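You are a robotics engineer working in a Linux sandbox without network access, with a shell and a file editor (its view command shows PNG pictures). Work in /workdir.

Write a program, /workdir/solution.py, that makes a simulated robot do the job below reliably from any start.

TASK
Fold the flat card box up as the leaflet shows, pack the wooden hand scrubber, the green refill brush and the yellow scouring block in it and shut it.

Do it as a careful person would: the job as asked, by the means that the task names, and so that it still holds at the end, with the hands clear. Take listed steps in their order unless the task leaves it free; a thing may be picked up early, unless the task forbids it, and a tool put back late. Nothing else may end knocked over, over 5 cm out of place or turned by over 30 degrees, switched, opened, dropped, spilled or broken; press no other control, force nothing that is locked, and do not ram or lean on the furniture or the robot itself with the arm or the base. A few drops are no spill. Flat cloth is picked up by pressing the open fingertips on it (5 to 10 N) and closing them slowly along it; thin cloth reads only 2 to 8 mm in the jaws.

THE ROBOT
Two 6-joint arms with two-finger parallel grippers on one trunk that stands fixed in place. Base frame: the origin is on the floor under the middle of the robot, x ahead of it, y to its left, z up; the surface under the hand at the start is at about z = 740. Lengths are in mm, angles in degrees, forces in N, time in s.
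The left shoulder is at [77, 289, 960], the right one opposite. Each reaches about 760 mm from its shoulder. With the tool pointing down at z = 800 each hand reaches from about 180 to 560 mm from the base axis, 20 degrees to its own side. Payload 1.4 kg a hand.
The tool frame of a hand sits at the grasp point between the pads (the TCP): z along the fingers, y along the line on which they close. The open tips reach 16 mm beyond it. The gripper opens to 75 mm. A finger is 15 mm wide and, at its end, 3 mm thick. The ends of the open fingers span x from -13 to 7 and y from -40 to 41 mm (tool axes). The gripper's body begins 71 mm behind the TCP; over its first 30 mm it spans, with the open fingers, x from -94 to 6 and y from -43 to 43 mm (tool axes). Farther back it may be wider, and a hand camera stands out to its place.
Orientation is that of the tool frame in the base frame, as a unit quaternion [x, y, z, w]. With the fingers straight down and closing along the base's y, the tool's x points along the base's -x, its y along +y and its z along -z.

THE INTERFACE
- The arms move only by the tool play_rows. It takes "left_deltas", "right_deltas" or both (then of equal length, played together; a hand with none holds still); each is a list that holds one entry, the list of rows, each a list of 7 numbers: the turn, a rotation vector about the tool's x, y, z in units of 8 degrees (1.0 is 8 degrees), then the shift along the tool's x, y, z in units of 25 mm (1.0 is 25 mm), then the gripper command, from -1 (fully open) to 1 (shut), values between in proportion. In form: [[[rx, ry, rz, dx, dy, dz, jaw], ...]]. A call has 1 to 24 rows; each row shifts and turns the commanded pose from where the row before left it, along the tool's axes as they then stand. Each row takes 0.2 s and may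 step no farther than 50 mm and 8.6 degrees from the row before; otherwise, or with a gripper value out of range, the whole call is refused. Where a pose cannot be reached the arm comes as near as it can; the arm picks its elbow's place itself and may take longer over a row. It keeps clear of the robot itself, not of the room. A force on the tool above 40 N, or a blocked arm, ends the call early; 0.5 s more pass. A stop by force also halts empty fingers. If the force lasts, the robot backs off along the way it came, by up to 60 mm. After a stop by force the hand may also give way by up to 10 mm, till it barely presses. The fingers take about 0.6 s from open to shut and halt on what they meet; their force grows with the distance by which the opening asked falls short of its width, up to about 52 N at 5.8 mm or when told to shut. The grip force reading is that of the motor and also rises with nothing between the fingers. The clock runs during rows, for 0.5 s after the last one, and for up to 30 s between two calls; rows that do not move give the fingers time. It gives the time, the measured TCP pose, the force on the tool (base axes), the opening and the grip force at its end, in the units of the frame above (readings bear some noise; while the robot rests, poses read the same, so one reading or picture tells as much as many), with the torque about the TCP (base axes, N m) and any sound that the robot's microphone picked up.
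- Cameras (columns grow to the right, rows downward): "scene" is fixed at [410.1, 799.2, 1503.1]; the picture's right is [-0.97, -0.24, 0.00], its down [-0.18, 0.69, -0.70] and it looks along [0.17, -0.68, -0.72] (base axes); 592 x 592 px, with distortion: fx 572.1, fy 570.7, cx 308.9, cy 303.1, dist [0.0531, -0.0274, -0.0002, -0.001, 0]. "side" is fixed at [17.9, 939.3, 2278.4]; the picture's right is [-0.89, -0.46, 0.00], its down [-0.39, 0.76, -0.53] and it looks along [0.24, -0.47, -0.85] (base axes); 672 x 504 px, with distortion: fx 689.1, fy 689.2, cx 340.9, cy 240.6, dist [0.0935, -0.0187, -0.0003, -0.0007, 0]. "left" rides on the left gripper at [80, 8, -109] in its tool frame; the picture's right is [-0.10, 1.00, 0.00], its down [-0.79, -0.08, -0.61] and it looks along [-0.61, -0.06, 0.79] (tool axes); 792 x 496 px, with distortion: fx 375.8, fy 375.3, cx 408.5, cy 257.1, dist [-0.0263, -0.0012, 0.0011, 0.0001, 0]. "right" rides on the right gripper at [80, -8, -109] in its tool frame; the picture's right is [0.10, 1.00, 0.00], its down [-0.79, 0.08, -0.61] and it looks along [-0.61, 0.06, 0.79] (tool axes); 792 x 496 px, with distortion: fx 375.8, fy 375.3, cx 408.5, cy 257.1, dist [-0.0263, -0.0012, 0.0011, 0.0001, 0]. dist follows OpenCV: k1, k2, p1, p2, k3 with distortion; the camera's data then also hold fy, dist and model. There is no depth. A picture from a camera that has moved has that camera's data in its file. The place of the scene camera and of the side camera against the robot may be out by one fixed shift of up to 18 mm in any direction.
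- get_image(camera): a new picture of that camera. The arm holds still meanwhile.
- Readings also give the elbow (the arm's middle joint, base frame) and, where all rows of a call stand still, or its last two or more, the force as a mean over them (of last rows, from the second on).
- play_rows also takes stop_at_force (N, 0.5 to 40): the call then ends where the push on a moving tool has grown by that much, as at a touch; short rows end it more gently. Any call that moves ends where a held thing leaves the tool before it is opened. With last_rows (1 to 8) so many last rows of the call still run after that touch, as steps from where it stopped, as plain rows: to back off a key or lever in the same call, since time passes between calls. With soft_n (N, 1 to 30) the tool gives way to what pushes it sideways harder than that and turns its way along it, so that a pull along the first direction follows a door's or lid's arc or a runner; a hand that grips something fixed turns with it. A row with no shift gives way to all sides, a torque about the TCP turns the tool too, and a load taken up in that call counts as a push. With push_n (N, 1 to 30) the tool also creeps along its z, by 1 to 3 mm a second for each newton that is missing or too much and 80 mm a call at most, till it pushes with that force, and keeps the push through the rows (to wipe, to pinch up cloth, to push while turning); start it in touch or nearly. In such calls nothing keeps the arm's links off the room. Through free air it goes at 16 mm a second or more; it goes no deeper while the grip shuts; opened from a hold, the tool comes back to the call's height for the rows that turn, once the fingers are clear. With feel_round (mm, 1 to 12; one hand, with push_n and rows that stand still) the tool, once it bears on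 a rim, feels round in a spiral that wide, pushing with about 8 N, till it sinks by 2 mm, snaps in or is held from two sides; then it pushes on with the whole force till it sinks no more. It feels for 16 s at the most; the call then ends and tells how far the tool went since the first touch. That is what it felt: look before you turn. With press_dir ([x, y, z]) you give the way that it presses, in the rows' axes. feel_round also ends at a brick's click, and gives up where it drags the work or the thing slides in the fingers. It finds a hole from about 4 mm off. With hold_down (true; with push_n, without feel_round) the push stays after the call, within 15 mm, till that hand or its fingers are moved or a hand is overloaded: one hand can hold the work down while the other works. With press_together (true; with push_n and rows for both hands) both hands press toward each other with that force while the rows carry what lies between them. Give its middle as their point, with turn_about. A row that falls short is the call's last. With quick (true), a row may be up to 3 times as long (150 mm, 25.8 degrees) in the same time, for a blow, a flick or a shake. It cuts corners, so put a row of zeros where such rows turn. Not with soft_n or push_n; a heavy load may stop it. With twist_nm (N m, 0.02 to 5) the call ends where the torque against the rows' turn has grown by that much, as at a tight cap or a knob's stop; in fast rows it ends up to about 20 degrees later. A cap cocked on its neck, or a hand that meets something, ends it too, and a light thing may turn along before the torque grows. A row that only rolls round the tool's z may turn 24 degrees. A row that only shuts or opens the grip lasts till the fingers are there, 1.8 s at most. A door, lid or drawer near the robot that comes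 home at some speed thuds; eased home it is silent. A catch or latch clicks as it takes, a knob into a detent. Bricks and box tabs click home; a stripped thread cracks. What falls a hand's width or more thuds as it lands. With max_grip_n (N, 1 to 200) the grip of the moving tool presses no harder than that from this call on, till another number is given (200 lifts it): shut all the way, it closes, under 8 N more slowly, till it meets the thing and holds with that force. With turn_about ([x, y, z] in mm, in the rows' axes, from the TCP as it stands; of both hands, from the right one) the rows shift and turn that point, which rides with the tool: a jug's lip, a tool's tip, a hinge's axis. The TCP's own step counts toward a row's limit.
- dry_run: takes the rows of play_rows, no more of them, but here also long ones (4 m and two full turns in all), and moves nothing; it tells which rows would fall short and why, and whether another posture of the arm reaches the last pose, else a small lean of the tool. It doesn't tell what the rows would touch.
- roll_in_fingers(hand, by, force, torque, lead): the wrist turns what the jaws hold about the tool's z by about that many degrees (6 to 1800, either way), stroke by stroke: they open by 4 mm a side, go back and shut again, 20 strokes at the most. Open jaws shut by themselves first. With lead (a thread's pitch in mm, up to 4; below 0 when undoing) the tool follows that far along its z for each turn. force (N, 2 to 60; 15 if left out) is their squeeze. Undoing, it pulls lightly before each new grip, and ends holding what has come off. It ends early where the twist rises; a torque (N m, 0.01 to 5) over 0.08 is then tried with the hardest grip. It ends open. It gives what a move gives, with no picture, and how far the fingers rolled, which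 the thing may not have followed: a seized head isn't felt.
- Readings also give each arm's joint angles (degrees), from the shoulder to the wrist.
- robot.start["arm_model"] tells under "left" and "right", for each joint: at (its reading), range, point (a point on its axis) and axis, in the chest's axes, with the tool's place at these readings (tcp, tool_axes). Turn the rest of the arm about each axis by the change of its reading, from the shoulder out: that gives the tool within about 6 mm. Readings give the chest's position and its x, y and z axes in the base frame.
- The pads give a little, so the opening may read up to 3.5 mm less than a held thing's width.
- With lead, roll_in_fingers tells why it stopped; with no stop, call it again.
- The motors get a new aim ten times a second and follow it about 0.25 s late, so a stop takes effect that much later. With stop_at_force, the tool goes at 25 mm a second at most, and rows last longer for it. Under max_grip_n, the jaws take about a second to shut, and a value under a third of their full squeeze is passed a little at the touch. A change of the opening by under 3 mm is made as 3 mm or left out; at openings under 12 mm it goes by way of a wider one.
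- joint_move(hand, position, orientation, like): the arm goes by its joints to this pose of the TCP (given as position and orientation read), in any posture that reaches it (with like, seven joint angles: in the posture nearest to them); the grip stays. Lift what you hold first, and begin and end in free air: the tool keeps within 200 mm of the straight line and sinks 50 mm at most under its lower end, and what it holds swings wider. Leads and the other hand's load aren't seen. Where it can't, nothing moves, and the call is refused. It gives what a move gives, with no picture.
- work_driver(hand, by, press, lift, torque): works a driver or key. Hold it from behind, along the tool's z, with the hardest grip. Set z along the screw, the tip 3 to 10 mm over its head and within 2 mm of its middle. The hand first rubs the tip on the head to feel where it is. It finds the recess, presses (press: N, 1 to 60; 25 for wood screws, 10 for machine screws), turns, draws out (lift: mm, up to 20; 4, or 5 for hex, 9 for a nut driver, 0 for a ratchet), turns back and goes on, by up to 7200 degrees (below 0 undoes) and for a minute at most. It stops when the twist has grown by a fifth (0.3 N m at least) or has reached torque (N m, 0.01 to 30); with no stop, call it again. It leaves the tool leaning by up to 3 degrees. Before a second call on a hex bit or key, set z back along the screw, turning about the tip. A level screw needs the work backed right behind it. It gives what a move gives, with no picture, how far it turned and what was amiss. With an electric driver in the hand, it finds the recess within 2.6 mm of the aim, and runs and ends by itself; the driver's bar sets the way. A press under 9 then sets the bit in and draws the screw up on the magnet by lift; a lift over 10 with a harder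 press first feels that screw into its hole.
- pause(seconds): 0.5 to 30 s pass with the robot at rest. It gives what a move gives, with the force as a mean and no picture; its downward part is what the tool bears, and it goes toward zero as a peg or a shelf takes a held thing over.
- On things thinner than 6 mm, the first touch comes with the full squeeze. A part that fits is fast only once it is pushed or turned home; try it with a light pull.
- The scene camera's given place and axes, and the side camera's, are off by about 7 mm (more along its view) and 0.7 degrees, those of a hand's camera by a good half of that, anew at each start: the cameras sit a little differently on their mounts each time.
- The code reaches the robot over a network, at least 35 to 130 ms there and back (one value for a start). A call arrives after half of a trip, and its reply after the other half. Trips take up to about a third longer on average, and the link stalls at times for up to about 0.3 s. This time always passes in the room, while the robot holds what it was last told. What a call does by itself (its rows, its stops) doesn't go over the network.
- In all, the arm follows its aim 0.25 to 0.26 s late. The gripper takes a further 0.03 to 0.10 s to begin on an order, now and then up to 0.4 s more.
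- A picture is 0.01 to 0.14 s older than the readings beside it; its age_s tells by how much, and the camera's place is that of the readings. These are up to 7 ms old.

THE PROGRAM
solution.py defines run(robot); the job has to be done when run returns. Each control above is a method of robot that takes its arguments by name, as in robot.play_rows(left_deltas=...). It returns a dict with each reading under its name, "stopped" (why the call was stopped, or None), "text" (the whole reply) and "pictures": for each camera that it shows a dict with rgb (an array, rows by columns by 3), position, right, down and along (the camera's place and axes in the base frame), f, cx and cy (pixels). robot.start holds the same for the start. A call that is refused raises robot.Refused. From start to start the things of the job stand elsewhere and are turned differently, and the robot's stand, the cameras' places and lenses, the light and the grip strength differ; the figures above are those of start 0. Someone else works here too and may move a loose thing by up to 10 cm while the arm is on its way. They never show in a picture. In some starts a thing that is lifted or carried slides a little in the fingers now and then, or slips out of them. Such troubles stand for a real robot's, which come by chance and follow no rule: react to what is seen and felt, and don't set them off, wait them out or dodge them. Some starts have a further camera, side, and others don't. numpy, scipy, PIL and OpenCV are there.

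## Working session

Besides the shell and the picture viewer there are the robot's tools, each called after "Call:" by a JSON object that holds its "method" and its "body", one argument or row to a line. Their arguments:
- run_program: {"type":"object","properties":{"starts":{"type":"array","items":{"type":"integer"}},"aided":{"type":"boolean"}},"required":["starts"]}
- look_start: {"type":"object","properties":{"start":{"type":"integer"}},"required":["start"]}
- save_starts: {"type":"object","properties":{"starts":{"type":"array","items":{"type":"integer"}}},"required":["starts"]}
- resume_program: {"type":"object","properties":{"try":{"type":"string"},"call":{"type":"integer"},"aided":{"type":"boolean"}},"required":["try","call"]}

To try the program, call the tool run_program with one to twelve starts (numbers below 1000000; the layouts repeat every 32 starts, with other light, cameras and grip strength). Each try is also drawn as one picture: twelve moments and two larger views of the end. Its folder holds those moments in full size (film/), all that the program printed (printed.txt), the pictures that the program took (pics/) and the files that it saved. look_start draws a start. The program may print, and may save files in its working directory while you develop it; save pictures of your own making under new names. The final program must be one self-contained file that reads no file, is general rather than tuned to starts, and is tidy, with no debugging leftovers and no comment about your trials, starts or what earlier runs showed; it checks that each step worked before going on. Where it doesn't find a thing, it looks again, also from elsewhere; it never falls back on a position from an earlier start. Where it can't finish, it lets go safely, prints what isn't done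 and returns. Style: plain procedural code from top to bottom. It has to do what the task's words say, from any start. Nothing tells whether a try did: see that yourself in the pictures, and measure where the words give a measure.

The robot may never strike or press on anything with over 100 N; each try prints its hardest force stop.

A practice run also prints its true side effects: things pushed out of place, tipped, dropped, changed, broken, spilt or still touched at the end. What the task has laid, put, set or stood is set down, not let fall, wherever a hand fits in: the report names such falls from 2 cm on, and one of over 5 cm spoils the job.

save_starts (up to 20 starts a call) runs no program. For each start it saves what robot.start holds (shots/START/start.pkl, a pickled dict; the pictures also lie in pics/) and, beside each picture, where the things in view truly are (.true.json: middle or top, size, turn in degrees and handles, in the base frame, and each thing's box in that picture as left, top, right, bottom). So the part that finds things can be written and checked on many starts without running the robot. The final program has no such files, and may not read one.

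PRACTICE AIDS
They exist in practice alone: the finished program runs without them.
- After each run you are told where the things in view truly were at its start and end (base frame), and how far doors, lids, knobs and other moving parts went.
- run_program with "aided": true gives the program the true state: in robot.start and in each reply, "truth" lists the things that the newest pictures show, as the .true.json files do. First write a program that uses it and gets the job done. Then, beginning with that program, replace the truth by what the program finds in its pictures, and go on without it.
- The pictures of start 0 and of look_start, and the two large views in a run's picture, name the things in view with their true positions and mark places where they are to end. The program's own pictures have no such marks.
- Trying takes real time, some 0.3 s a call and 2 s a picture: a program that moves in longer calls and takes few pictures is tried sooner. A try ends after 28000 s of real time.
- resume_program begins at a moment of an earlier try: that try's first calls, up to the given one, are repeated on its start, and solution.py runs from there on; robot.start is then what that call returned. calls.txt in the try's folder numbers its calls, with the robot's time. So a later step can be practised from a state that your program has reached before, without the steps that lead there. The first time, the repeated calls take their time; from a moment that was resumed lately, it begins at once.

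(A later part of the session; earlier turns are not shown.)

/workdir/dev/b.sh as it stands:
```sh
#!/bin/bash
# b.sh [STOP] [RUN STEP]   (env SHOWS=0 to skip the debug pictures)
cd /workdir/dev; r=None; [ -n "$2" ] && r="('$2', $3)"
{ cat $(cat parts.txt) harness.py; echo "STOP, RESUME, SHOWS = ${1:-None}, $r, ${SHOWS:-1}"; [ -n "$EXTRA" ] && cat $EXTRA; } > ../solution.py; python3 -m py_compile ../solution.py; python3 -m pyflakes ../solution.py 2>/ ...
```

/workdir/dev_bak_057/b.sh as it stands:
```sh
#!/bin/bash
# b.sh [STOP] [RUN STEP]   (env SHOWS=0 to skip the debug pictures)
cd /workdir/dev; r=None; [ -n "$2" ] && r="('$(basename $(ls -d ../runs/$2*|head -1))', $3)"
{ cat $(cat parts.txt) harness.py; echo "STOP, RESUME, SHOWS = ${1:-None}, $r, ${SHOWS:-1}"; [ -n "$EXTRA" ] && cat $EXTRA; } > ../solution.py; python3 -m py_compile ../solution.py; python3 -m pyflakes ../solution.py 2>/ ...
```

```bash
cd /workdir/dev; sed -n 1,330p d_fold.py
```

```text
# ---------------------------------------------------------------- planning a stroke, holding the card down

GOOD, POOR = -1., -2.  # values of a plan: good enough as the box lies, and not to be tried


def plan_stroke(h, poses, gaps, boxes, low, high, cost, skip=(), other=None):
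    """The best parameters of a stroke. poses(P) gives the tool's pose at each of the box's states."""
    def score(P):
        T = poses(P[:, None])
        q = joints(h, T)
        jumps = np.abs(np.diff(q, axis=1)).max((1, 2)) > 120
        return (merit(q, clearance(h, q, gaps, boxes, other, skip, False), 5).min(1) - cost(P) - 3 * jumps
                + merit(joints(h, backed(T[:, [0, -1]], 50)), 99).min(1) / 2)

    return search(score, low, high)


def swept_balls(h, poses, gap, force=(0, 0, 0)):
    """The room that an arm takes in these poses, and where it is commanded to be to push with this force."""
    q = joints(h, poses).reshape(-1, 6)
    middles, radii = arm_balls(h, np.vstack([q, q + load_for(h, q, force)]), gap)
    return middles.reshape(-1, 3), np.tile(radii, len(middles))


def off_table(points):
    return np.maximum(S['edge'] + 15 - points[..., 0], 0) / 10


def plan_hold(h, other, boxes, low, high, aim=(0, 0), leeway=(300, 300), height=CARD):
    """A pose over the blank in which the shut fingertips press down, clear of the other arm and of the panels."""
    touched = lying() if height == CARD else FRONT

    def poses(P):
        return shift(vec(P[..., 3], P[..., 4], height)) @ leaning(P) @ shift(-TIP)

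    def score(P):
        T = blank_pose() @ poses(P)
        q = joints(h, T)
        every = np.repeat(q[:, None], np.broadcast(*boxes.values()).size, 1)
        tips = np.repeat(apply(T, TIP)[:, None, None], every.shape[1], 1)
        clear = np.minimum(clearance(h, every, 0, boxes, tips=False), box_distance(tips, boxes, touched)[..., 0] - 6).min(1)
        pressed = q + load_for(h, q, -24 * UP)
        strain = np.maximum(np.abs(pressed - q).max(1) / 14 - 1, 0)
        middles, radii = arm_balls(h, np.array([q, pressed]), 0)
        clear = np.minimum(clear, (body_distance(middles) - radii).min((0, 2)) + 5)
        apart = (arm_distance(middles, other) - radii).min((0, 2))
        return (merit(q, np.minimum(clear, apart / 2)) + merit(joints(h, backed(T, 70)), 99) + merit(pressed, 99) / 2
                - norm(norm(slack(h, q))) / 25 + .25 - strain + np.minimum(apart / 60 - 1, 0) / 3 - off_table(apply(T, TIP))
                - (norm(P[:, :2]) / 100)**2 - norm((P[:, 3:] - aim) / leeway)**2)

    best, value = search(score, (-50, -50, -180, *low), (50, 50, 180, *high))
    return poses(best), value


def hold(h, spot, against=(0, 0, 0), force=20):
    approach(h, blank_pose() @ spot, 70, 0)
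    S[h]['holds'] = T = blank_pose() @ spot
    go(h, backed(T, 6), exact=True)
    q = joints(h, T)
    load = load_for(h, q, -force * UP)
    felt = np.linalg.solve(jacobian(h, q, TIP).T, STIFFNESS * (load + np.clip(load, -FRICTION, FRICTION)))[:3]
    go(h, T, step=2, force=-force * min(1, 25 / norm(felt), 14 / np.abs(load).max()) * UP)
    if norm(against):
        follow(h, [q], load=S[h]['load'] + load_for(h, q, against))
    hand, share = S[h], min(1, 28 / norm(S['reply'][h + '_wrist_force']))
    send(h, [hand['q'] + share * (hand['command'] - hand['q'])] * 2)
    show('holds', h)


def let_go(h):
    T = S[h].pop('holds')
    go(h, shift(4 * UP) @ T, step=2)
    go(h, stand_off(h, T, 70))


def ease_off(h, poses, gaps=None):
    follow(h, joints(h, poses), gaps, np.linspace(S[h]['load'], 0, len(poses) + 1)[1:])


def pusher(name, points, tilt, lean, flip, reach):
    """Poses in which the jaws close across a panel's crease and a fingertip is at the points. The wrist tilts
    outward and leans along the crease; reach is the fingertip's distance outward from the middle of the jaws."""
    out, sign = outward(name), np.where(flip > 0, 1, -1)
    R = rz(atand(out[1], out[0])) @ ry(tilt) @ rx(lean) @ rz(-90 * sign) @ DOWN
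    return shift(points) @ R @ shift(-TIP - vec(0, sign * reach, 0))


def outward(name):
    return (blank_pose() @ CREASES[name])[:3, 0]


def bear(h, T, finger, out, push):
    """Sets a fingertip on the table outside its place in pose T and pushes it inward. Gives the table's felt height."""
    go(h, shift(5 * out + 5 * UP) @ T, exact=True)
    q = joints(h, shift(5 * out - 1.5 * UP) @ T)
    follow(h, [q], load=load_for(h, q, -3 * UP, finger))
    felt = shift((apply(true_pose(h), finger) - apply(T, finger)) * UP)
    show('table', h, finger)
    q = joints(h, felt @ T)
    follow(h, [q, q], load=load_for(h, q, -push * out - [[2], [1]] * UP, finger), tail=1)
    show('bears', h, finger)
    return felt


def prying_cost(h, name, P, edge):
    """There must be bare table to start from, and the push must not be lost in the joints' friction."""
    q, out = joints(h, pusher(name, edge, P[..., 0], P[..., 1], P[..., 2], 37.5)), outward(name)
    return (off_table(edge + 8 * out) + np.maximum(1.5 - room_distance(edge + 15 * out) / 18, 0)
            + np.maximum(norm(out @ slack(h, q)) - 9, 0) / 12)


def more_push():
    """Each new attempt pries harder, till the third."""
    return 1.5 * (S['attempt'] % 3)


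def pry(h, name, P, edge, pushes):
    """Raises a flat panel's edge along these points: the outer finger bears on it and takes it along by friction."""
    out, pushes = outward(name), pushes + more_push()
    poses = pusher(name, edge, P[0], P[1], P[2], 37.5)
    finger = TIP + [0, 37.5 * np.sign(out @ poses[0][:3, 1]), 0]
    travel(h, joints(h, shift(5 * out + 35 * UP) @ poses[0]), 75)
    poses = bear(h, poses[0], finger, out, pushes[0]) @ poses
    q = joints(h, np.concatenate([poses[1:], shift(np.outer([0, 10, 20, 30], out)) @ poses[-1]]))
    follow(h, q, load=load_for(h, q, -np.r_[pushes[1:], pushes[-1] / 2, 0, 0, 0][:, None] * out, finger))
    show('pried', h, finger, h)


# ---------------------------------------------------------------- the sides and the lid's wings

FLAPS = {}  # width, middle of the straight edge, room along it, where the other hand may hold
for hand_name in HANDS:
    near, far = sorted((-55 * SIDE[hand_name], 15 * SIDE[hand_name]))
    FLAPS[hand_name + ' side'] = 53.5, 0, 25, (near, -55), (far, 55)
    FLAPS[hand_name + ' lid wing'] = 45, -212 * SIDE[hand_name], 12, (near, 165), (far, 255)


def side_poses(name, P, a):
    """The parameters: tilt while prying, lean, which finger, place along the crease, tilt while pushing."""
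    points = face(name, state({name: a}), FLAPS[name][0] + np.interp(a, [0, 45], [-4, -12.5]), P[..., 3], .5)
    points[..., 2] = np.maximum(points[..., 2], TABLE + 1.5)
    return pusher(name, points, P[..., 4], P[..., 1], P[..., 2], 17)


def first_angle(name):
    """Where the finger starts behind a panel: on the table, unless the panel stands well up."""
    return S['box'][name] - 22 if S['box'][name] > 35 else 0


def plan_side(h, name, goal):
    width, middle, room, *holding = FLAPS[name]
    a = np.array([0, 40, first_angle(name), 90, goal])
    used = np.arange(2 if a[2] else 0, 5)

    def poses(P):
        edge = face(name, state({name: a[:2]}), width, P[..., 3])
        prying = pusher(name, edge, P[..., 0], P[..., 1], P[..., 2], 37.5)
        return np.concatenate([prying, side_poses(name, P, a[2:])], -3)[..., used, :, :]

    def cost(P):
        prying = prying_cost(h, name, P, face(name, state({name: 0}), width, P[:, 3]))
        return (((P - [8, 0, 0, middle, 38]) / [30, 50, 99, 100, 50])**2).sum(1) + prying * (not a[2])

    P, value = plan_stroke(h, poses, np.where(used < 2, 75, 34), state({name: a[used]}), (6, -15, -1, middle - room, 25),
                           (16, 15, 1, middle + room, 45), cost)
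    out = outward(name)
    work = swept_balls(h, poses(P)[-2:], 34, -5 * out - 6 * UP)
    if not a[2]:
        work = join(work, swept_balls(h, poses(P)[:2], 75, -12 * out))
    aim, leeway = (0, P[3] * PANELS[name][1][0]), (300, 300 if a[2] else 100)
    spot, held = plan_hold(OTHER[h], work, state({name: a[2:]}), *holding, aim, leeway) if value > POOR else (None, 0)
    return value + held, h, P, spot


def pushed_angle(name, T, gap):
    """The angle to which the fingertips, at pose T, push a panel from its outer face; gap's sign picks the finger."""
    X = apply(inv(hinge(name)) @ T, [(x, gap / 2 + y * np.sign(gap), 15.5) for x in (-4.2, 6.8) for y in (0, 2.4)])
    return ((atand(X[:, 2], X[:, 0]) + 90) % 360 - 90 + atand(CARD / 2, norm(X[:, ::2]))).max()


def fold_side(name, goal, h, P, spot):
    """Gets a finger under the panel and pushes it over to the goal, from where it springs back."""
    finger, out, aim, felt = TIP + [0, 17 * np.sign(P[2]), 0], outward(name), first_angle(name), np.eye(4)
    hold(OTHER[h], spot, (3 + more_push()) * out)
    approach(h, side_poses(name, P, aim), 55, 34)
    ears = [ear for ear in EARS if PANELS[ear][0] == name and S['box'][ear] < 5]
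    S['unsure'] = [([name], ANGLES)] + [(ears, np.arange(-36, 1, 4))] * bool(ears)
    if S['box'][name] < 6:
        pry(h, name, P, face(name, state({name: np.linspace(0, 44, 8)}), FLAPS[name][0], P[3]), np.full(8, 10.))
    if aim:
        go(h, side_poses(name, P, aim), exact=True)
    else:
        start = shift(4 * out) @ side_poses(name, P, 0)
        travel(h, joints(h, shift(15 * out + 25 * UP) @ start), 34)
        felt = bear(h, start, finger, out, 5)
    force = 3
    for _ in range(16):
        aim = pushed_angle(name, inv(felt) @ true_pose(h), 2 * finger[1])
        debug(' [%.0f %.1fN r%.0f]' % (aim, force, norm(apply(inv(hinge(name)) @ inv(felt) @ true_pose(h), finger)[::2])), end='')
        if aim > goal - 2:
            break
        a = aim + min(goal - aim, 18) * np.array([1, 2, 3]) / 3
        ways = plane(name, state({name: a + np.interp(a, [0, 45], [40, 0])}))[:, :3, 2]
        force = push(h, felt @ side_poses(name, P, a), ways, force, most=12 if goal > 100 else 5, point=finger)
    show('over', h, finger, h)
    ease_off(h, side_poses(name, P, np.linspace(aim, min(aim, 90) - 20, 9)))
    set_gap(h, 60)
    back_off(h, 50)
    S['box'].update(dict.fromkeys(ears, -14))
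    let_go(OTHER[h])


# ---------------------------------------------------------------- the ears

def ear_poses(name, P, a):
    """The shut fingertips go round low down, but lift the ear over the slots in the base. The parameters are the
    tool's leans and roll, at 0 and at 155."""
    low = apply(inv(CREASES[name]) @ CREASES[PANELS[name][0]], [6, 0, 0])[1]
    points = face(name, state({name: a}), 47, low, 4)
    points[..., 2] = TABLE + np.interp(a, [45, 95, 115, 150], [8.5, 20, 21, 12])
    late = np.clip(np.asarray(a) / 155, 0, 1)[..., None]
    return shift(points) @ leaning(P[..., :3] * (1 - late) + (P[..., 3:] + P[..., :3] * [0, 0, 1]) * late) @ shift(-TIP)


def plan_ear(h, name, goal):
    """The fingers must meet the ear at its lower edge: higher up they would push the side over instead."""
    a = np.array([-30, 0, 30, 55, 110, goal - 5])
    planes = plane(name, state({name: a, PANELS[name][0]: 88}))
    x0, x1, thick = finger_section(-29)
    corners = [(x, y, -29) for x in (x0, x1) for y in (-thick, thick)]

    def cost(P):
        spare = -apply(inv(planes) @ ear_poses(name, P[:, None], a), corners)[..., 2].max(2)
        return np.maximum([4, 11, 10, 5, -8, -2] - spare, 0).max(1) / 10 + ((P / [120, 120, 999, 90, 90, 400])**2).sum(1)

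    P, value = plan_stroke(h, lambda P: ear_poses(name, P, a), 0, None, (-45, -45, -180, -40, -40, -120),
                           (45, 45, 180, 40, 40, 120), cost, [name])
    work = swept_balls(h, ear_poses(name, P, a), 0, 4 * planes[:, :3, 2])
    spot, held = plan_hold(OTHER[h], work, state({name: a[1::2]}), (-70, -120), (70, 160)) if value > POOR else (None, 0)
    return value + held, h, P, spot


def fold_ear(name, goal, h, P, spot):
    a = np.linspace(S['box'][name] - 20, goal, 31)
    hold(OTHER[h], spot)
    approach(h, ear_poses(name, P, a[0]), 60, 0)
    S['unsure'] = [([PANELS[name][0]], ANGLES[14:25]), ([name], np.arange(-32, 113, 4))]
    path, ways, force = ear_poses(name, P, a), plane(name, state({name: a + 10}))[:, :3, 2], 0
    go(h, path[0], exact=True)
    for i in range(1, 31, 5):
        force = push(h, path[i:i + 5], ways[i:i + 5], force, most=6)
        debug(' [%.0f %.1fN]' % (a[i + 4], force), end='')
    show('over', h, TIP, h)
    ease_off(h, ear_poses(name, P, np.linspace(goal, 60, 14)))
    back_off(h, 60)
    S['box'][name] = 85
    let_go(OTHER[h])


# ---------------------------------------------------------------- the front wall

ROLL = np.array([  # front wall, both creases of its top, fingertip from the inner wall's crease, tilt, opening
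    (0, 0, 42, 44, 0), (10, 26, 38, 44, 0), (8, 58, 16, 44, 0), (45, 45, 12, 42, 0), (90, 42, 16, 40, 36),
    (90, 60, 22, 42, 54), (90, 80, 30, 36, 56), (90, 105, 36, 25, 48), (90, 130, 37, 10, 38), (90, 150, 38, 0, 27)], float)
FRONT = ('front wall', 'wall top', 'inner wall')
SEATED = dict(zip(FRONT, (90, 84, 96)))
FRONT_STATES = np.array([(wall, *top) for wall in range(0, 61, 10) for top in (
    (0, 0), (10, 0), (20, 2), (30, 3), (42, 4), (56, 4), (70, 4), (84, 6), (52, 18), (57, 35), (57, 51))] + [(90, 70, 108), (90, 84, 96)])


def roll_state(k):
    wall, top, radius, tilt, gap = [np.interp(k, np.arange(len(ROLL)), column) for column in ROLL.T]
    return state(dict(zip(FRONT, (wall, top / 2, top / 2)))), radius, tilt, gap


def roll_poses(P, k):
    """The inner finger pushes the inner wall up and over, while the outer one comes to back the front wall.
    The parameters: tilt while prying, lean, which finger, place along the crease."""
    box, radius, tilt, gap = roll_state(k)
    points = face('inner wall', box, radius, P[..., 3], 1.5)
    points[..., 2] = np.maximum(points[..., 2], TABLE + 4)
    return pusher('front wall', points, tilt, P[..., 1], P[..., 2], -gap / 2)


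def plan_front(h, name, _):
    k = np.array([0, 0, 2, 3, 5, 7, 9])
    flat = state(dict.fromkeys(FRONT, np.zeros(1)))

    def poses(P):
        edge = face(name, flat, 110.7, P[..., 3])
        return np.concatenate([pusher(name, edge, P[..., 0], P[..., 1], P[..., 2], 37.5), roll_poses(P, k[1:])], -3)

    def cost(P):
        return (((P - [8, 0, 0, 0]) / [30, 40, 99, 60])**2).sum(1) + prying_cost(h, name, P, face(name, flat, 110.7, P[:, 3]))

    P, value = plan_stroke(h, poses, [75, *ROLL[k[1:], 4]], roll_state(k)[0], (6, -12, -1, -18), (16, 12, 1, 18), cost, FRONT)
    work = swept_balls(h, poses(P), 50, -5 * outward(name) - 2 * UP)
    spot, held = plan_hold(OTHER[h], work, roll_state(k[1::2])[0], (-70, 0), (70, 55), (0, 15)) if value > POOR else (None, 0)
    return value + held, h, P, spot


def fold_front(name, _, h, P, spot):
    """Raises the front wall, rolls the inner wall over it and seats the tabs. A wall that has sprung back half rolled
    is stood up again by the outer finger."""
    out, begin = outward(name), 6 * (S['box'][name] > 30 and S['box']['wall top'] + S['box']['inner wall'] > 75)
    start = shift((38 if begin else 15) * out) @ roll_poses(P, begin)
    hold(OTHER[h], spot, (1 + more_push()) * out)
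    approach(h, start, 70, ROLL[begin, 4])
    S['unsure'] = [(FRONT, FRONT_STATES)]
    if face('inner wall', S['box'], 50.7)[2] < TABLE + 9 and not begin:
        a = np.linspace(0, 22, 13)
        pry(h, name, P, face('inner wall', state(dict.fromkeys(FRONT, a)), 50.7, P[3]), np.interp(a, [2, 10], [10, 8]))
        go(h, stand_off(h, start, 50), gap=0)
    go(h, start, exact=True)
    go(h, roll_poses(P, begin), step=5)
    for k in range(begin, len(ROLL) - 1):
        steps = k + np.arange(1, 7) / 6
        force = servo(h, roll_poses(P, steps), roll_state(steps)[3], most=9)
        show('k%d %.0fN gap %.0f' % (k + 1, force, opening(h)), h, TIP, h if k in (1, 4, 8) else None)
    seat_tabs(h, pusher(name, face(name, state({name: 90}), 11, P[3], -5), 0, P[1], P[2], 0))
    let_go(OTHER[h])


def unload(h):
    follow(h, joints(h, true_pose(h)[None]))


def strip(h, foot, grip):
```

```bash
cd /workdir/dev; sed -n 330,570p d_fold.py
```

```text
def strip(h, foot, grip):
    """Squeezes the two walls together at their foot, then draws the inner one down in a light grip."""
    q = joints(h, foot)
    for gap in (27, 21, 27):
        above = (true_pose(h) - foot)[2, 3]
        if above > 6:
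            follow(h, [q] * 3, [gap], load_for(h, q, -min(above / 2, 9) * UP))
            show('down %d' % gap, h)
    unload(h)
    set_gap(h, 0)
    show('squeezed gap %.1f' % opening(h), h, TIP, h)
    if opening(h) < 5:
        raise Setback('the inner wall is not between the fingers')
    set_gap(h, 0, grip)
    q = joints(h, true_pose(h))
    for force in (10, 16, 22):
        if S['clicks'] < 2:
            follow(h, [q] * 3, load=load_for(h, q, -force * UP))
            show('strip %d gap %.1f grip %.0f' % (force, opening(h), S['reply'][h + '_gripper_force']), h, TIP, h)


def seat_tabs(h, foot):
    """Strips the inner wall down till its tabs are heard to click into their slots."""
    for grip in (10, 14, 7, 12):
        try:
            strip(h, foot, grip)
        except Setback as setback:
            print(setback)
        unload(h)
        if S['clicks'] >= 2:
            S['box'].update(SEATED, **dict.fromkeys(SIDES, 90))
            S.update(seated=True, unsure=[], loose=set())
        if S['seated'] or opening(h) < 5:
            break
        set_gap(h, 16)
        go(h, shift(3 * UP) @ foot, step=5, exact=True)
    set_gap(h, 30)
    back_off(h, 65)


# ---------------------------------------------------------------- moving a panel, or the box, in a pinch

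def pinch_poses(name, boxes, P):
    """The fingers on both faces of a panel. The parameters: the tips' distance from its crease, their place along
    the crease, the tool's lean along it, and which way round the hand is."""
    return (plane(name, boxes) @ shift(vec(P[..., 0], P[..., 1], 0)) @ rz(P[..., 2] - 90) @ rx(90)
            @ rz(180 * (P[..., 3] > 0)) @ shift(-TIP))


def plan_pinch(h, name, changes, radius=30, room=45, lean=55):
    boxes = stages(changes, np.r_[0, np.linspace(0, len(changes), 3 * len(changes) + 1)])
    gaps = np.r_[40, np.full(3 * len(changes) + 1, 3)]
    P, value = plan_stroke(h, lambda P: pinch_poses(name, boxes, P), gaps, boxes, (radius, -room, -lean, -1),
                           (radius, room, lean, 1), lambda P: (P[:, 1] / 150)**2 + (P[:, 2] / 120)**2, [name])
    return value, h, name, P


def lead(h, name, P, changes):
    """Pinches a panel, takes it through these changes of the box and lets it go."""
    approach(h, pinch_poses(name, S['box'], P), 55, 40)
    go(h, pinch_poses(name, S['box'], P), exact=True)
    set_gap(h, 0)
    for change in changes:
        ends = pinch_poses(name, stages([change], [0, 1]), P)
        n = int(max(norm((ends[1] - ends[0])[:3, 3]) / 9, norm(turn_of(inv(ends[0]) @ ends[1])) / 3.5)) + 2
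        boxes = stages([change], np.arange(1, n + 1) / n)
        for part in np.array_split(np.arange(n), n // 8 + 1):
            if opening(h) < 1:
                raise Setback(f'the {name} is not between the fingers')
            force = servo(h, pinch_poses(name, boxes, P)[part], most=6, gain=.6)
            S['box'] = {key: values[part[-1]] for key, values in boxes.items()}
            debug(' [%.0fN %.1f]' % (force, opening(h)), end='')
    show('led', h)
    unload(h)
    set_gap(h, 30)
    back_off(h, 55)


def standing_sides():
    return [name for name in SIDES if S['box'][name] > 55]


def plan_carry(changes, hands=HANDS):
    return max((plan_pinch(h, name, changes) for h in hands for name in standing_sides()), key=first)


def carry(changes, h, name, P):
    park(OTHER[h])
    lead(h, name, P, changes)


def plan_upright(h, name, goal):
    return plan_pinch(h, name, [{name: goal}])


def set_upright(name, goal, *how):
    """Folding its ears leaves a side leaning outward."""
    S['unsure'] = [([name], ANGLES[14:25])]
    carry([{name: goal}], *how)


def placed(places):
    return state(dict(zip(PLACE, np.moveaxis(places, -1, 0))))


def route_to(goal):
    """The changes by which the box slides to this place, on a curve that keeps it clear."""
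    start = np.array([S['box'][key] for key in PLACE])
    way = np.r_[goal[:2] - start[:2], wrap(goal[2] - start[2])]

    def places(bulge, n):
        t = np.arange(1, n + 1)[:, None] / n
        return start + t * way + sind(180 * t) * bulge[..., None, :]

    def score(bulge):
        room = np.minimum(box_room(placed(places(bulge, 12))), 18)
        return room.min(1) + room.mean(1) - norm(bulge) / 25

    bulge, _ = search(score, (-120, -120, -30), (120, 160, 30))
    debug('  route', start, goal, bulge, box_room(placed(places(bulge, 12))).round())
    return [dict(zip(PLACE, place)) for place in places(bulge, 4 if norm(bulge) > 15 or abs(way[2]) > 40 else 2)]


def best_place(home, turns, judge, value):
    """The place near home that is judged best, or None if none beats the present one's value."""
    box, best, unit = S['box'], None, np.array([1, 2, .5])
    places = home + np.mgrid[-60:141:20, -60:201:20, -turns:turns + 1:8].reshape(3, -1).T
    places = places[box_room(placed(places)) > 12]
    for _ in range(10):
        if value > GOOD or not len(places):
            break
        place = places[norm((places - home) / unit).argmin()]
        places = places[norm((places - place) / unit) > 30]
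        S['box'] = placed(place)
        judged, S['box'] = judge(), box
        debug('  place', place, round(judged, 2))
        if judged > value + .1:
            best, value = place, judged
    return best


def drag(goal):
    """Presses the open fingertips on the flat blank and slides it, without turning it."""
    way = (goal - blank_pose()[:3, 3]) * [1, 1, 0]
    t = np.linspace(0, 1, int(norm(way) / 30) + 2)[:, None]

    def poses(P):
        return shift(t * way) @ blank_pose() @ shift(vec(P[..., 0], P[..., 1], CARD)) @ rz(P[..., 2]) @ DOWN @ shift(-TIP)

    P, value, h = max([(*plan_stroke(h, poses, 75, None, (-45, -40, -180), (45, 120, 180),
                                     lambda P: (norm(P[:, :2] - [0, 40]) / 150)**2), h) for h in HANDS], key=lambda plan: plan[1])
    debug('  drag', h, way, P, round(value, 2))
    if value < POOR:
        raise Setback('no hand can move the box from where it is')
    park(OTHER[h])
    approach(h, poses(P)[0], 70, 75)
    path, force = poses(P), -12 * UP
    go(h, backed(path[0], 5), exact=True)
    go(h, path[0], step=2, force=force)
    for T in [*path[1:], path[-1]]:
        q = line(h, T, 5)
        follow(h, q, load=load_for(h, q, force))
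        force = force + .1 * (T - true_pose(h))[:3, 3] * [1, 1, 0]
    slid = true_pose(h) - path[0]
    S['box'].update(x=S['box']['x'] + slid[0, 3], y=S['box']['y'] + slid[1, 3])
    go(h, true_pose(h))
    back_off(h, 70)
    look()


def relocate(home, judge, value):
    """Slides the box to where the next stroke can be made: by a side wall, with a new grip where one won't do."""
    if not standing_sides():
        goal = best_place((470, max(S['box']['y'], 130), S['box']['yaw']), 0, judge, value)
        return goal is not None and drag(goal)
    goal = best_place(home, 24, judge, value)
    changes = [] if goal is None else route_to(goal)
    while changes:
        plans = []
        for n in range(len(changes), 0, -1):
            plans.append((*plan_carry(changes[:n]), n))
            if plans[-1][0] > GOOD:
                break
        value, h, name, P, n = max(plans, key=first)
        debug('  carry', h, name, P, n, round(value, 2))
        if value < POOR:
            raise Setback('no hand can move the box from where it is')
        carry(changes[:n], h, name, P)
        changes = changes[n:]
        look()


# ---------------------------------------------------------------- the back wall and the lid's flap

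TIPPING = [{'tip': 92, 'back wall': 92}, {'tip': 35, 'back wall': 35}]
LID_UNSURE = [([name], ANGLES[:25]) for name in ('back wall', 'lid', 'lid flap')]
CREASING = [{'back wall': 45, 'lid': 25}, {'lid': 58}, {'back wall': 38, 'lid': 15, 'lid flap': 95}]
CREASED = {'back wall': 39, 'lid': 30, 'lid flap': 45}


def plan_tipping(h, *_):
    return plan_carry(TIPPING, [h])


def tip_tray(_, __, *how):
    """Folds the back wall by tipping the tray onto it; the lid stays flat on the table for its wings' sake."""
    S['unsure'] = [(['tip', 'back wall'], ANGLES[:15])]
    carry(TIPPING, *how)


def plan_lowering(h, *_):
    """The tray is laid down only where the lid can be shut."""
    value, *how = plan_carry([{'tip': 0}], [h])
    if value > POOR:
        box, S['box'] = S['box'], state({'tip': 0, **CREASED})
        value, S['box'] = min(value, max(plan_shut(h)[0] for h in HANDS)), box
    return value, *how


def lower_tray(_, __, *how):
    S['unsure'] = [(['tip'], np.array([0, S['box']['tip']]))]
    carry([{'tip': 0}], *how)


def plan_flap(h, name, _):
    value, _, _, P = plan_pinch(h, name, CREASING, 18, 30, 40)
    boxes = stages(CREASING, np.arange(0, 3.1, .5))
    work = swept_balls(h, pinch_poses(name, boxes, P), 20)
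    spot, held = plan_hold(OTHER[h], work, boxes, (-50, -40), (50, 30)) if value > POOR else (None, 0)
    return value + held, h, P, spot


def fold_flap(name, _, h, P, spot):
    """Creases lid and flap only so far that the flap will press on the inner wall and keep the lid shut."""
    hold(OTHER[h], spot)
    S['unsure'] = LID_UNSURE
    lead(h, name, P, CREASING + [{'back wall': 45, 'lid': 25, 'lid flap': 50}])
    S['box'].update(CREASED)
    let_go(OTHER[h])
```

```bash
cd /workdir/dev; cat e_pack.py f_shut.py
```

```text
# ---------------------------------------------------------------- packing

def item_poses(name, lies, P):
    """The grasp where the thing lies and where it is to go. The parameters: the tool's lean along the thing and
    across it, and its roll at either place, which for a thing that is not round is one of two."""
    width, _, place, yaw = ITEMS[name]
    rolls = P[..., 2:] if 'brush' in name else 180. * (np.abs(P[..., 2:]) > 90)
    height = 7 + np.abs(P[..., :1]) / 12 + width * np.abs(sind(P[..., 1:2])) / 3
    grasp = shift(height * UP) @ ry(P[..., 0]) @ rx(P[..., 1]) @ DOWN @ shift(-TIP + [0, 0, 3])
    return lies @ rz(rolls[..., 0]) @ grasp, blank_pose() @ shift([*place, CARD]) @ rz(yaw + rolls[..., 1]) @ grasp


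def plan_item(h, name, lies):
    def poses(P):
        take, put = item_poses(name, lies, P)
        return np.concatenate([take, shift(35 * UP) @ take, shift(75 * UP) @ put, put], -3)

    P, value = plan_stroke(h, poses, ITEMS[name][0] + np.array([24, 24, 0, 10]), None, (-45, -12, -180, -180),
                           (45, 12, 180, 180), lambda P: (P[:, 0] / 80)**2 + (P[:, 1] / 20)**2, ['tray'])
    return value, h, P


def shove_poses(name, goal, P):
    """The shut fingertips behind a thing, and where they have pushed it to the goal. The parameters: leans and roll."""
    lies = S[name]
    way = (goal - lies[:3, 3]) / norm(goal - lies[:3, 3])
    half = (ITEMS[name][1] @ lies[:3, :3].T @ way).max()
    behind = half + 12 + np.maximum(P[..., :2] @ way[:2], 0)[..., None] / 4
    points = np.concatenate([lies[:3, 3] - behind * way, goal - (behind - 10) * way], -2)
    return shift(points + 10 * UP) @ leaning(P) @ shift(-TIP)


def plan_shove(h, name, goal):
    P, value = plan_stroke(h, lambda P: shove_poses(name, goal, P), 0, None, (-55, -55, -180), (55, 55, 180),
                           lambda P: (norm(P[:, :2]) / 90)**2, ['tray'])
    return value, h, P


def shove(name, goal, h, P):
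    start, end = shove_poses(name, goal, P[None])
    park(OTHER[h])
    travel(h, joints(h, stand_off(h, shift(25 * UP) @ start, 25)), 0)
    go(h, shift(25 * UP) @ start, exact=True)
    go(h, start, exact=True)
    go(h, end, step=6)
    show('shoved', h, TIP, h)
    go(h, shift(35 * UP) @ between(end, start, .1))


def grips(h, name):
    return abs(opening(h) - ITEMS[name][0]) < 9


def set_down(h, name, T):
    """Lowers the held thing till it bears on something, and lets it go."""
    go(h, shift(6 * UP) @ T, step=10, exact=True)
    go(h, T, step=2, force=-2.5 * UP)
    show('set down, gap %.1f' % opening(h), h)
    if not grips(h, name) or (true_pose(h) - T)[2, 3] > 24:
        go(h, shift(60 * UP) @ T)
        raise Setback(f'the {name} could not be set down')
    go(h, true_pose(h))
    set_gap(h, ITEMS[name][0] + 14)
    go(h, shift(65 * UP) @ T)


def pack(name, _, h, P):
    """Takes a thing into the box; if the box is not ready for it, it goes back where it lay."""
    park(OTHER[h])
    travel(h, joints(h, stand_off(h, item_poses(name, S[name], P)[0], 50)), 75)
    share, lies = spot_item(take_view(h), name)
    debug('  glance at', name, round(share, 2), share and (lies - S[name])[:2, 3], share and turn_of(lies @ inv(S[name]))[2])
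    if share > .8:
        turned = 0 if 'brush' in name else wrap(2 * turn_of(lies @ inv(S[name]))[2]) / 2
        moved, S[name] = norm((lies - S[name])[:3, 3]), shift((lies - S[name])[:3, 3]) @ S[name] @ rz(turned)
        if moved > 15 or abs(turned) > 12:
            raise Setback(f'the {name} has moved')
    take, put = item_poses(name, S[name], P)
    go(h, shift(25 * UP) @ take, gap=min(ITEMS[name][0] + 28, 75), exact=True)
    go(h, take, exact=True)
    send(h, [S[h]['command']] * 10, [0], max_grip_n=15)
    show('grip %.1f' % opening(h), h)
    if not grips(h, name):
        raise Setback(f'the {name} is not between the fingers')
    try:
        go(h, shift(35 * UP) @ take)
        for T in (shift(70 * UP) @ between(take, put, .3), shift(75 * UP) @ put):
            travel(h, joints(h, T))
            if not grips(h, name):
                S[name] = shift(apply(true_pose(h), TIP) * [1, 1, 0] + TABLE * UP)
                raise Setback(f'the {name} has slipped from the fingers')
        approach(h, T, 0, None)
        put = item_poses(name, S[name], P)[1]
        go(h, shift(70 * UP) @ put, exact=True)
        set_down(h, name, put)
    except Setback:
        if grips(h, name):
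            travel(h, joints(h, shift(35 * UP) @ take))
            set_down(h, name, take)
        raise
    show('packed', h, TIP, h)
    S['packed'][name] = S[name][:3, 3]


def best_grasp(name, lies):
    return max((plan_item(h, name, lies) for h in HANDS), key=first)


def pack_next(name):
    """Packs a thing. One that no hand can take as it lies is first shoved to where a packed one lay."""
    find_item(name)
    value, h, P = best_grasp(name, S[name])
    debug('== pack', name, h, P, round(value, 2))
    x, y, _ = apply(inv(blank_pose()), S[name][:3, 3])
    if abs(x) < 90 and abs(y) < 70 and value < GOOD:
        S['packed'][name] = None
        return
    goals = [goal for goal in S['packed'].values() if goal is not None and 30 < norm(goal - S[name][:3, 3]) < 220]
    for goal in sorted(goals, key=lambda goal: norm(goal - S[name][:3, 3])) * bool(value < GOOD):
        if best_grasp(name, shift(goal - S[name][:3, 3]) @ S[name])[0] > max(value + .3, -1.2):
            shoving, *how = max((plan_shove(h, name, goal) for h in HANDS), key=first)
            debug('  shove', how, round(shoving, 2))
            if shoving > POOR:
                shove(name, goal, *how)
                S[name] = shift(goal - S[name][:3, 3]) @ S[name]
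                return
    if value < POOR:
        raise Setback(f'no hand can take the {name} into the box')
    pack(name, None, h, P)


# ---------------------------------------------------------------- shutting the lid

ASTRIDE = 56  # opening with one fingertip on the lid and one behind the back wall
SHUTTING = [{'back wall': 90, 'lid': 45}, {'lid': 62}, {'lid flap': 80}, {'lid': 64, 'lid flap': 106}, {'lid': 76},
            {'lid': 90, 'lid flap': 90}]


def astride_poses(P, k):
    """The parameters: lean along the crease, which finger, place along the crease."""
    box = stages(SHUTTING, k)
    tilt = np.degrees(np.arccos(np.clip((1 + 50 * sind(box['lid'])) / (ASTRIDE + 1.2), 0, 1)))
    tilt = np.where(np.asarray(k) < 2, np.interp(k, [0, 2], [55, 38]), tilt)
    return pusher('lid', face('lid', box, 50, P[..., 2], .5), tilt, P[..., 0], P[..., 1], -ASTRIDE / 2 - 1.2)


def tuck_poses(P, k):
    """The parameters: lean along the crease, which way round the hand is, place along the crease, tilt."""
    points = face('lid flap', stages(SHUTTING, k), 28, P[..., 2], np.interp(k, [2, 4], [1, 2.4]))
    return pusher('lid', points, P[..., 3], P[..., 0], P[..., 1], 0)


def plan_shut(h, *_):
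    """This hand lowers the lid; the other one backs the front wall and then tucks the flap in."""
    k, late = np.array([0, 1, 2, 5.]), np.array([2, 3, 4, 5.])
    P, value = plan_stroke(h, lambda P: astride_poses(P, k), ASTRIDE, stages(SHUTTING, k), (-20, -1, -15), (20, 1, 15),
                           lambda P: (P[:, 0] / 40)**2 + (P[:, 2] / 60)**2)
    if value < POOR:
        return value, h
    work = swept_balls(h, astride_poses(P, k), ASTRIDE, -8 * outward('lid') - 5 * UP)
    Q, tuck = plan_stroke(OTHER[h], lambda Q: tuck_poses(Q, late), 0, stages(SHUTTING, late), (-30, -1, -15, -50),
                          (30, 1, 15, -20), lambda Q: (((Q - [0, 0, 0, -30]) / 60)**2).sum(1), other=work)
    spot, held = plan_hold(OTHER[h], work, stages(SHUTTING, [0, 1, 1.5, 2]), (-10, -86), (10, -86), (0, -86), height=0)
    return value + tuck + held / 2, h, P, Q, spot


def press_lid(h, P, finger, ks, force, most):
    for k in ks:
        force = push(h, astride_poses(P, k), plane('lid', stages(SHUTTING, k))[:, :3, 2], force, most=most, point=finger)
        debug(' [k%.1f %.1fN]' % (k[-1], force), end='')
    show('lid', h, finger, OTHER[h])


def tuck_flap(h, P, Q, finger):
    """The other hand bends the flap in and takes the lid down with it, while this one backs the box."""
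    g, out, start = OTHER[h], outward('lid'), tuck_poses(Q, 2)
    travel(g, joints(g, stand_off(g, start, 50)), 0)
    go(g, backed(start, 5), exact=True)
    force, (backing, _) = 0, split_load(h, S[h]['q'], S[h]['load'], finger)
    for k in np.linspace(2, 5, 37)[1:].reshape(-1, 3):
        slid = shift(out * (out @ (apply(true_pose(h), finger) - apply(astride_poses(P, k[0]), finger))))
        ways = -plane('lid', stages(SHUTTING, k))[:, :3, 0]
        before, force = force, push(g, slid @ tuck_poses(Q, k), ways, force, most=11)
        path = joints(h, astride_poses(P, k))
        backing = backing - (force - before) * (ways[-1] @ out) * out
        follow(h, path, load=load_for(h, path, backing, finger), tail=1)
        give = np.radians(jacobian(h, path[-1], finger)[:3] @ load_for(h, path[-1], np.eye(3), finger).T)
        backing = backing + .5 * np.linalg.solve(give, lag(h, path[-1], finger))
        show('k%.2f %.1fN back %s' % (k[-1], force, blank_pose()[:3, :3].T @ backing), g, TIP, g if k[-1] in (3, 4, 5) else None)


def shut_lid(_, __, h, P, Q, spot):
    g, out = OTHER[h], outward('lid')
    finger = TIP - [0, (ASTRIDE / 2 + 1.2) * np.sign(P[1]), 0]
    hold(g, spot, force=14)
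    behind = shift(-15 * plane('lid')[:3, 2])
    approach(h, behind @ astride_poses(P, 0), 40, ASTRIDE)
    S['unsure'] = LID_UNSURE
    go(h, behind @ astride_poses(P, 0), exact=True)
    go(h, astride_poses(P, 0), step=5)
    press_lid(h, P, finger, np.linspace(0, 2, 25)[1:].reshape(-1, 4), 1, 9)
    let_go(g)
    tuck_flap(h, P, Q, finger)
    path = joints(h, astride_poses(P, np.array([5.1, 5.2])))
    follow(h, path, load=load_for(h, path, -5 * UP - 2 * out, finger))
    go(g, shift(10 * UP - 10 * out) @ true_pose(g), step=4)
    go(g, shift(70 * UP) @ true_pose(g))
    press_lid(h, P, finger, np.linspace(5.2, 6, 9)[1:].reshape(-1, 2), 5, 12)
    back_off(h, 50)
    S['box'].update({'back wall': 89, 'lid': 91, 'lid flap': 88})
```

```bash
cd /workdir/dev; ./b.sh; cd ../runs; ls | tail -30; grep -n "" 058_start1/log.txt | sed -n '/CHECKPOINT 4/,$p' | cut -c1-260 | head -60
```

```text
syn_start10
syn_start11
syn_start12
syn_start13
syn_start14
syn_start15
syn_start16
syn_start17
syn_start18
syn_start19
syn_start2
syn_start20
syn_start21
syn_start22
syn_start23
syn_start24
syn_start25
syn_start26
syn_start27
syn_start28
syn_start29
syn_start3
syn_start30
syn_start31
syn_start4
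syn_start5
syn_start6
syn_start7
syn_start8
syn_start9
127:CHECKPOINT 4 896.0 real 1393 cpu 73
128:  in place back wall -1.12
129:  place [390 110 -35] -0.22
130:  route [385.6  95.4   0.5] [390 110 -35] [ 0.5 -1.  -0.7] [90. 87. 84. 81. 79. 77. 75. 74. 73. 72. 71. 71.]
131:  carry left left side [30.  -0.2 -0.1 -0.5] 2 -0.0
132:  #47 glance left 62/63 at 382 96 0 err [-4.1 -0.8 -0. ]
133: [0N 1.9] [0N 1.9]    led tip [-97.6   0.3  30.9] F [-4.  0.  0.]
134:  #48 look 0.92 at 388 109 -35 err [-4.6 -0.6 -0.1] LS=90 RS=90 LF=86(90) RF=90 LB=90 RB=94 FW=90 WT=84(80) IW=96(99)
135:== back wall 0 left left side [ 30.  -40.4  45.4   0.4] -0.22
136:  #49 glance left 85/88 at 390 112 -35 err [-3.1  2.  -0.2]
137: [0N 1.9] [3N 1.9] [7N 1.9] [8N 1.9] [8N 1.9] [8N 1.9] [9N 1.9]    led tip [-92.9  53.3  51.2] F [-3. -3. 14.]
138:  #50 look 0.40 at 392 106 -36 err [-4.3 -0.6 -0.3] LS=90 RS=90 LF=86(90) RF=90 LB=90 RB=94 FW=90 WT=84(80) IW=96(99)
139:  #51 look 0.94 at 397 107 -36 err [ 0.7 -0.3  0.1 11.6] LS=90 RS=90 LF=86(90) RF=90 LB=90 RB=94(89) FW=90 WT=84(80) IW=96(99) BW=11(26)
140:== back wall 0 left left side [30.  -7.7 51.3  0.1] -0.19
141:  #52 glance left 18/98 at 392 104 -37 err [-4.6 -3.4 -1.3 11.6]
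142:PRINT the box has moved
143:  #53 look 0.48 at 392 106 -36 err [-3.8 -0.8 -0.6] LS=90 RS=90 LF=86(90) RF=90 LB=90 RB=94 FW=90 WT=84(80) IW=96(99)
144:  #54 look 0.49 at 397 107 -36 err [ 0.4 -0.7  0.1  2. ] LS=90 RS=90 LF=86(90) RF=90 LB=90 RB=94 FW=90 WT=84(80) IW=96(99) BW=2(26)
145:  #55 look 0.41 at 393 106 -36 err [-3.7 -0.9 -0.2] LS=90 RS=90 LF=86 RF=90 LB=90 RB=94 FW=90 WT=84(80) IW=96(99) BW=0(26)
146:PRINT the box is not to be seen as it should be. Not done: folding the back wall, folding the wings in, laying the tray down, folding the flap in, packing, shutting the lid
```

```bash
cd /workdir/runs; for s in 2 7 23; do echo "--- $s"; grep -n "" 058_start$s/log.txt | sed -n '/CHECKPOINT 4/,/CHECKPOINT 5/p' | cut -c1-260 | head -30; done
```

```text
--- 2
133:CHECKPOINT 4 963.0 real 1421 cpu 86
134:== back wall 0 left left side [ 30.  -14.1  27.5  -0.3] -0.75
135:  #50 glance left 33/37 at 385 93 0 err [-0.6 -1.4  0.2]
136: [2N 2.1] [3N 2.1] [5N 2.1] [3N 2.1] [4N 2.1] [5N 2.1] [6N 2.1]    led tip [-96.8  40.4  63.7] F [-2. -2. 14.]
137:  #51 look 0.87 at 383 92 1 err [ 1.7  0.2  0.3 -0.2] LS=90 RS=90 LF=86(90) RF=86(90) LB=92(88) RB=87 FW=90 WT=84 IW=96 BW=34
138:CHECKPOINT 5 1025.5 real 1512 cpu 89
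--- 7
132:CHECKPOINT 4 865.4 real 1332 cpu 73
133:== back wall 0 left left side [ 30.  -14.2  25.8  -0.4] -0.83
134:  #54 glance left 36/38 at 378 89 -0 err [0.8 0.3 0.3]
135: [2N 2.2] [3N 2.2] [5N 2.2] [3N 2.2] [2N 2.2] [2N 2.2] [2N 2.2]    led tip [-98.2  43.7  61.2] F [-3.  2.  4.]
136:  #55 look 0.76 at 376 94 1 err [ 0.9  1.7  0.3 -0.3] LS=90 RS=90 LF=86(90) RF=89 LB=91(88) RB=91 FW=90 WT=84(87) IW=96(92) BW=32
137:CHECKPOINT 5 925.0 real 1417 cpu 76
--- 23
120:CHECKPOINT 4 840.8 real 1270 cpu 65
121:== back wall 0 left left side [ 30.  -15.2  25.4  -0.2] -0.83
122:  #45 glance left 36/36 at 379 92 -1 err [-10.5   4.1  -0.2]
123: [2N 2.1] [4N 2.1] [8N 2.1] [6N 2.1] [7N 2.1] [7N 2.1] [7N 2.1]    led tip [-93.5  39.1  63.8] F [-1. -3. 14.]
124:  #46 look 0.89 at 378 85 -1 err [-12.4   0.6  -0.4   0.4] LS=90 RS=90 LF=83(90) RF=86(90) LB=90(88) RB=91 FW=90 WT=84 IW=96 BW=34
125:CHECKPOINT 5 903.3 real 1361 cpu 68
```

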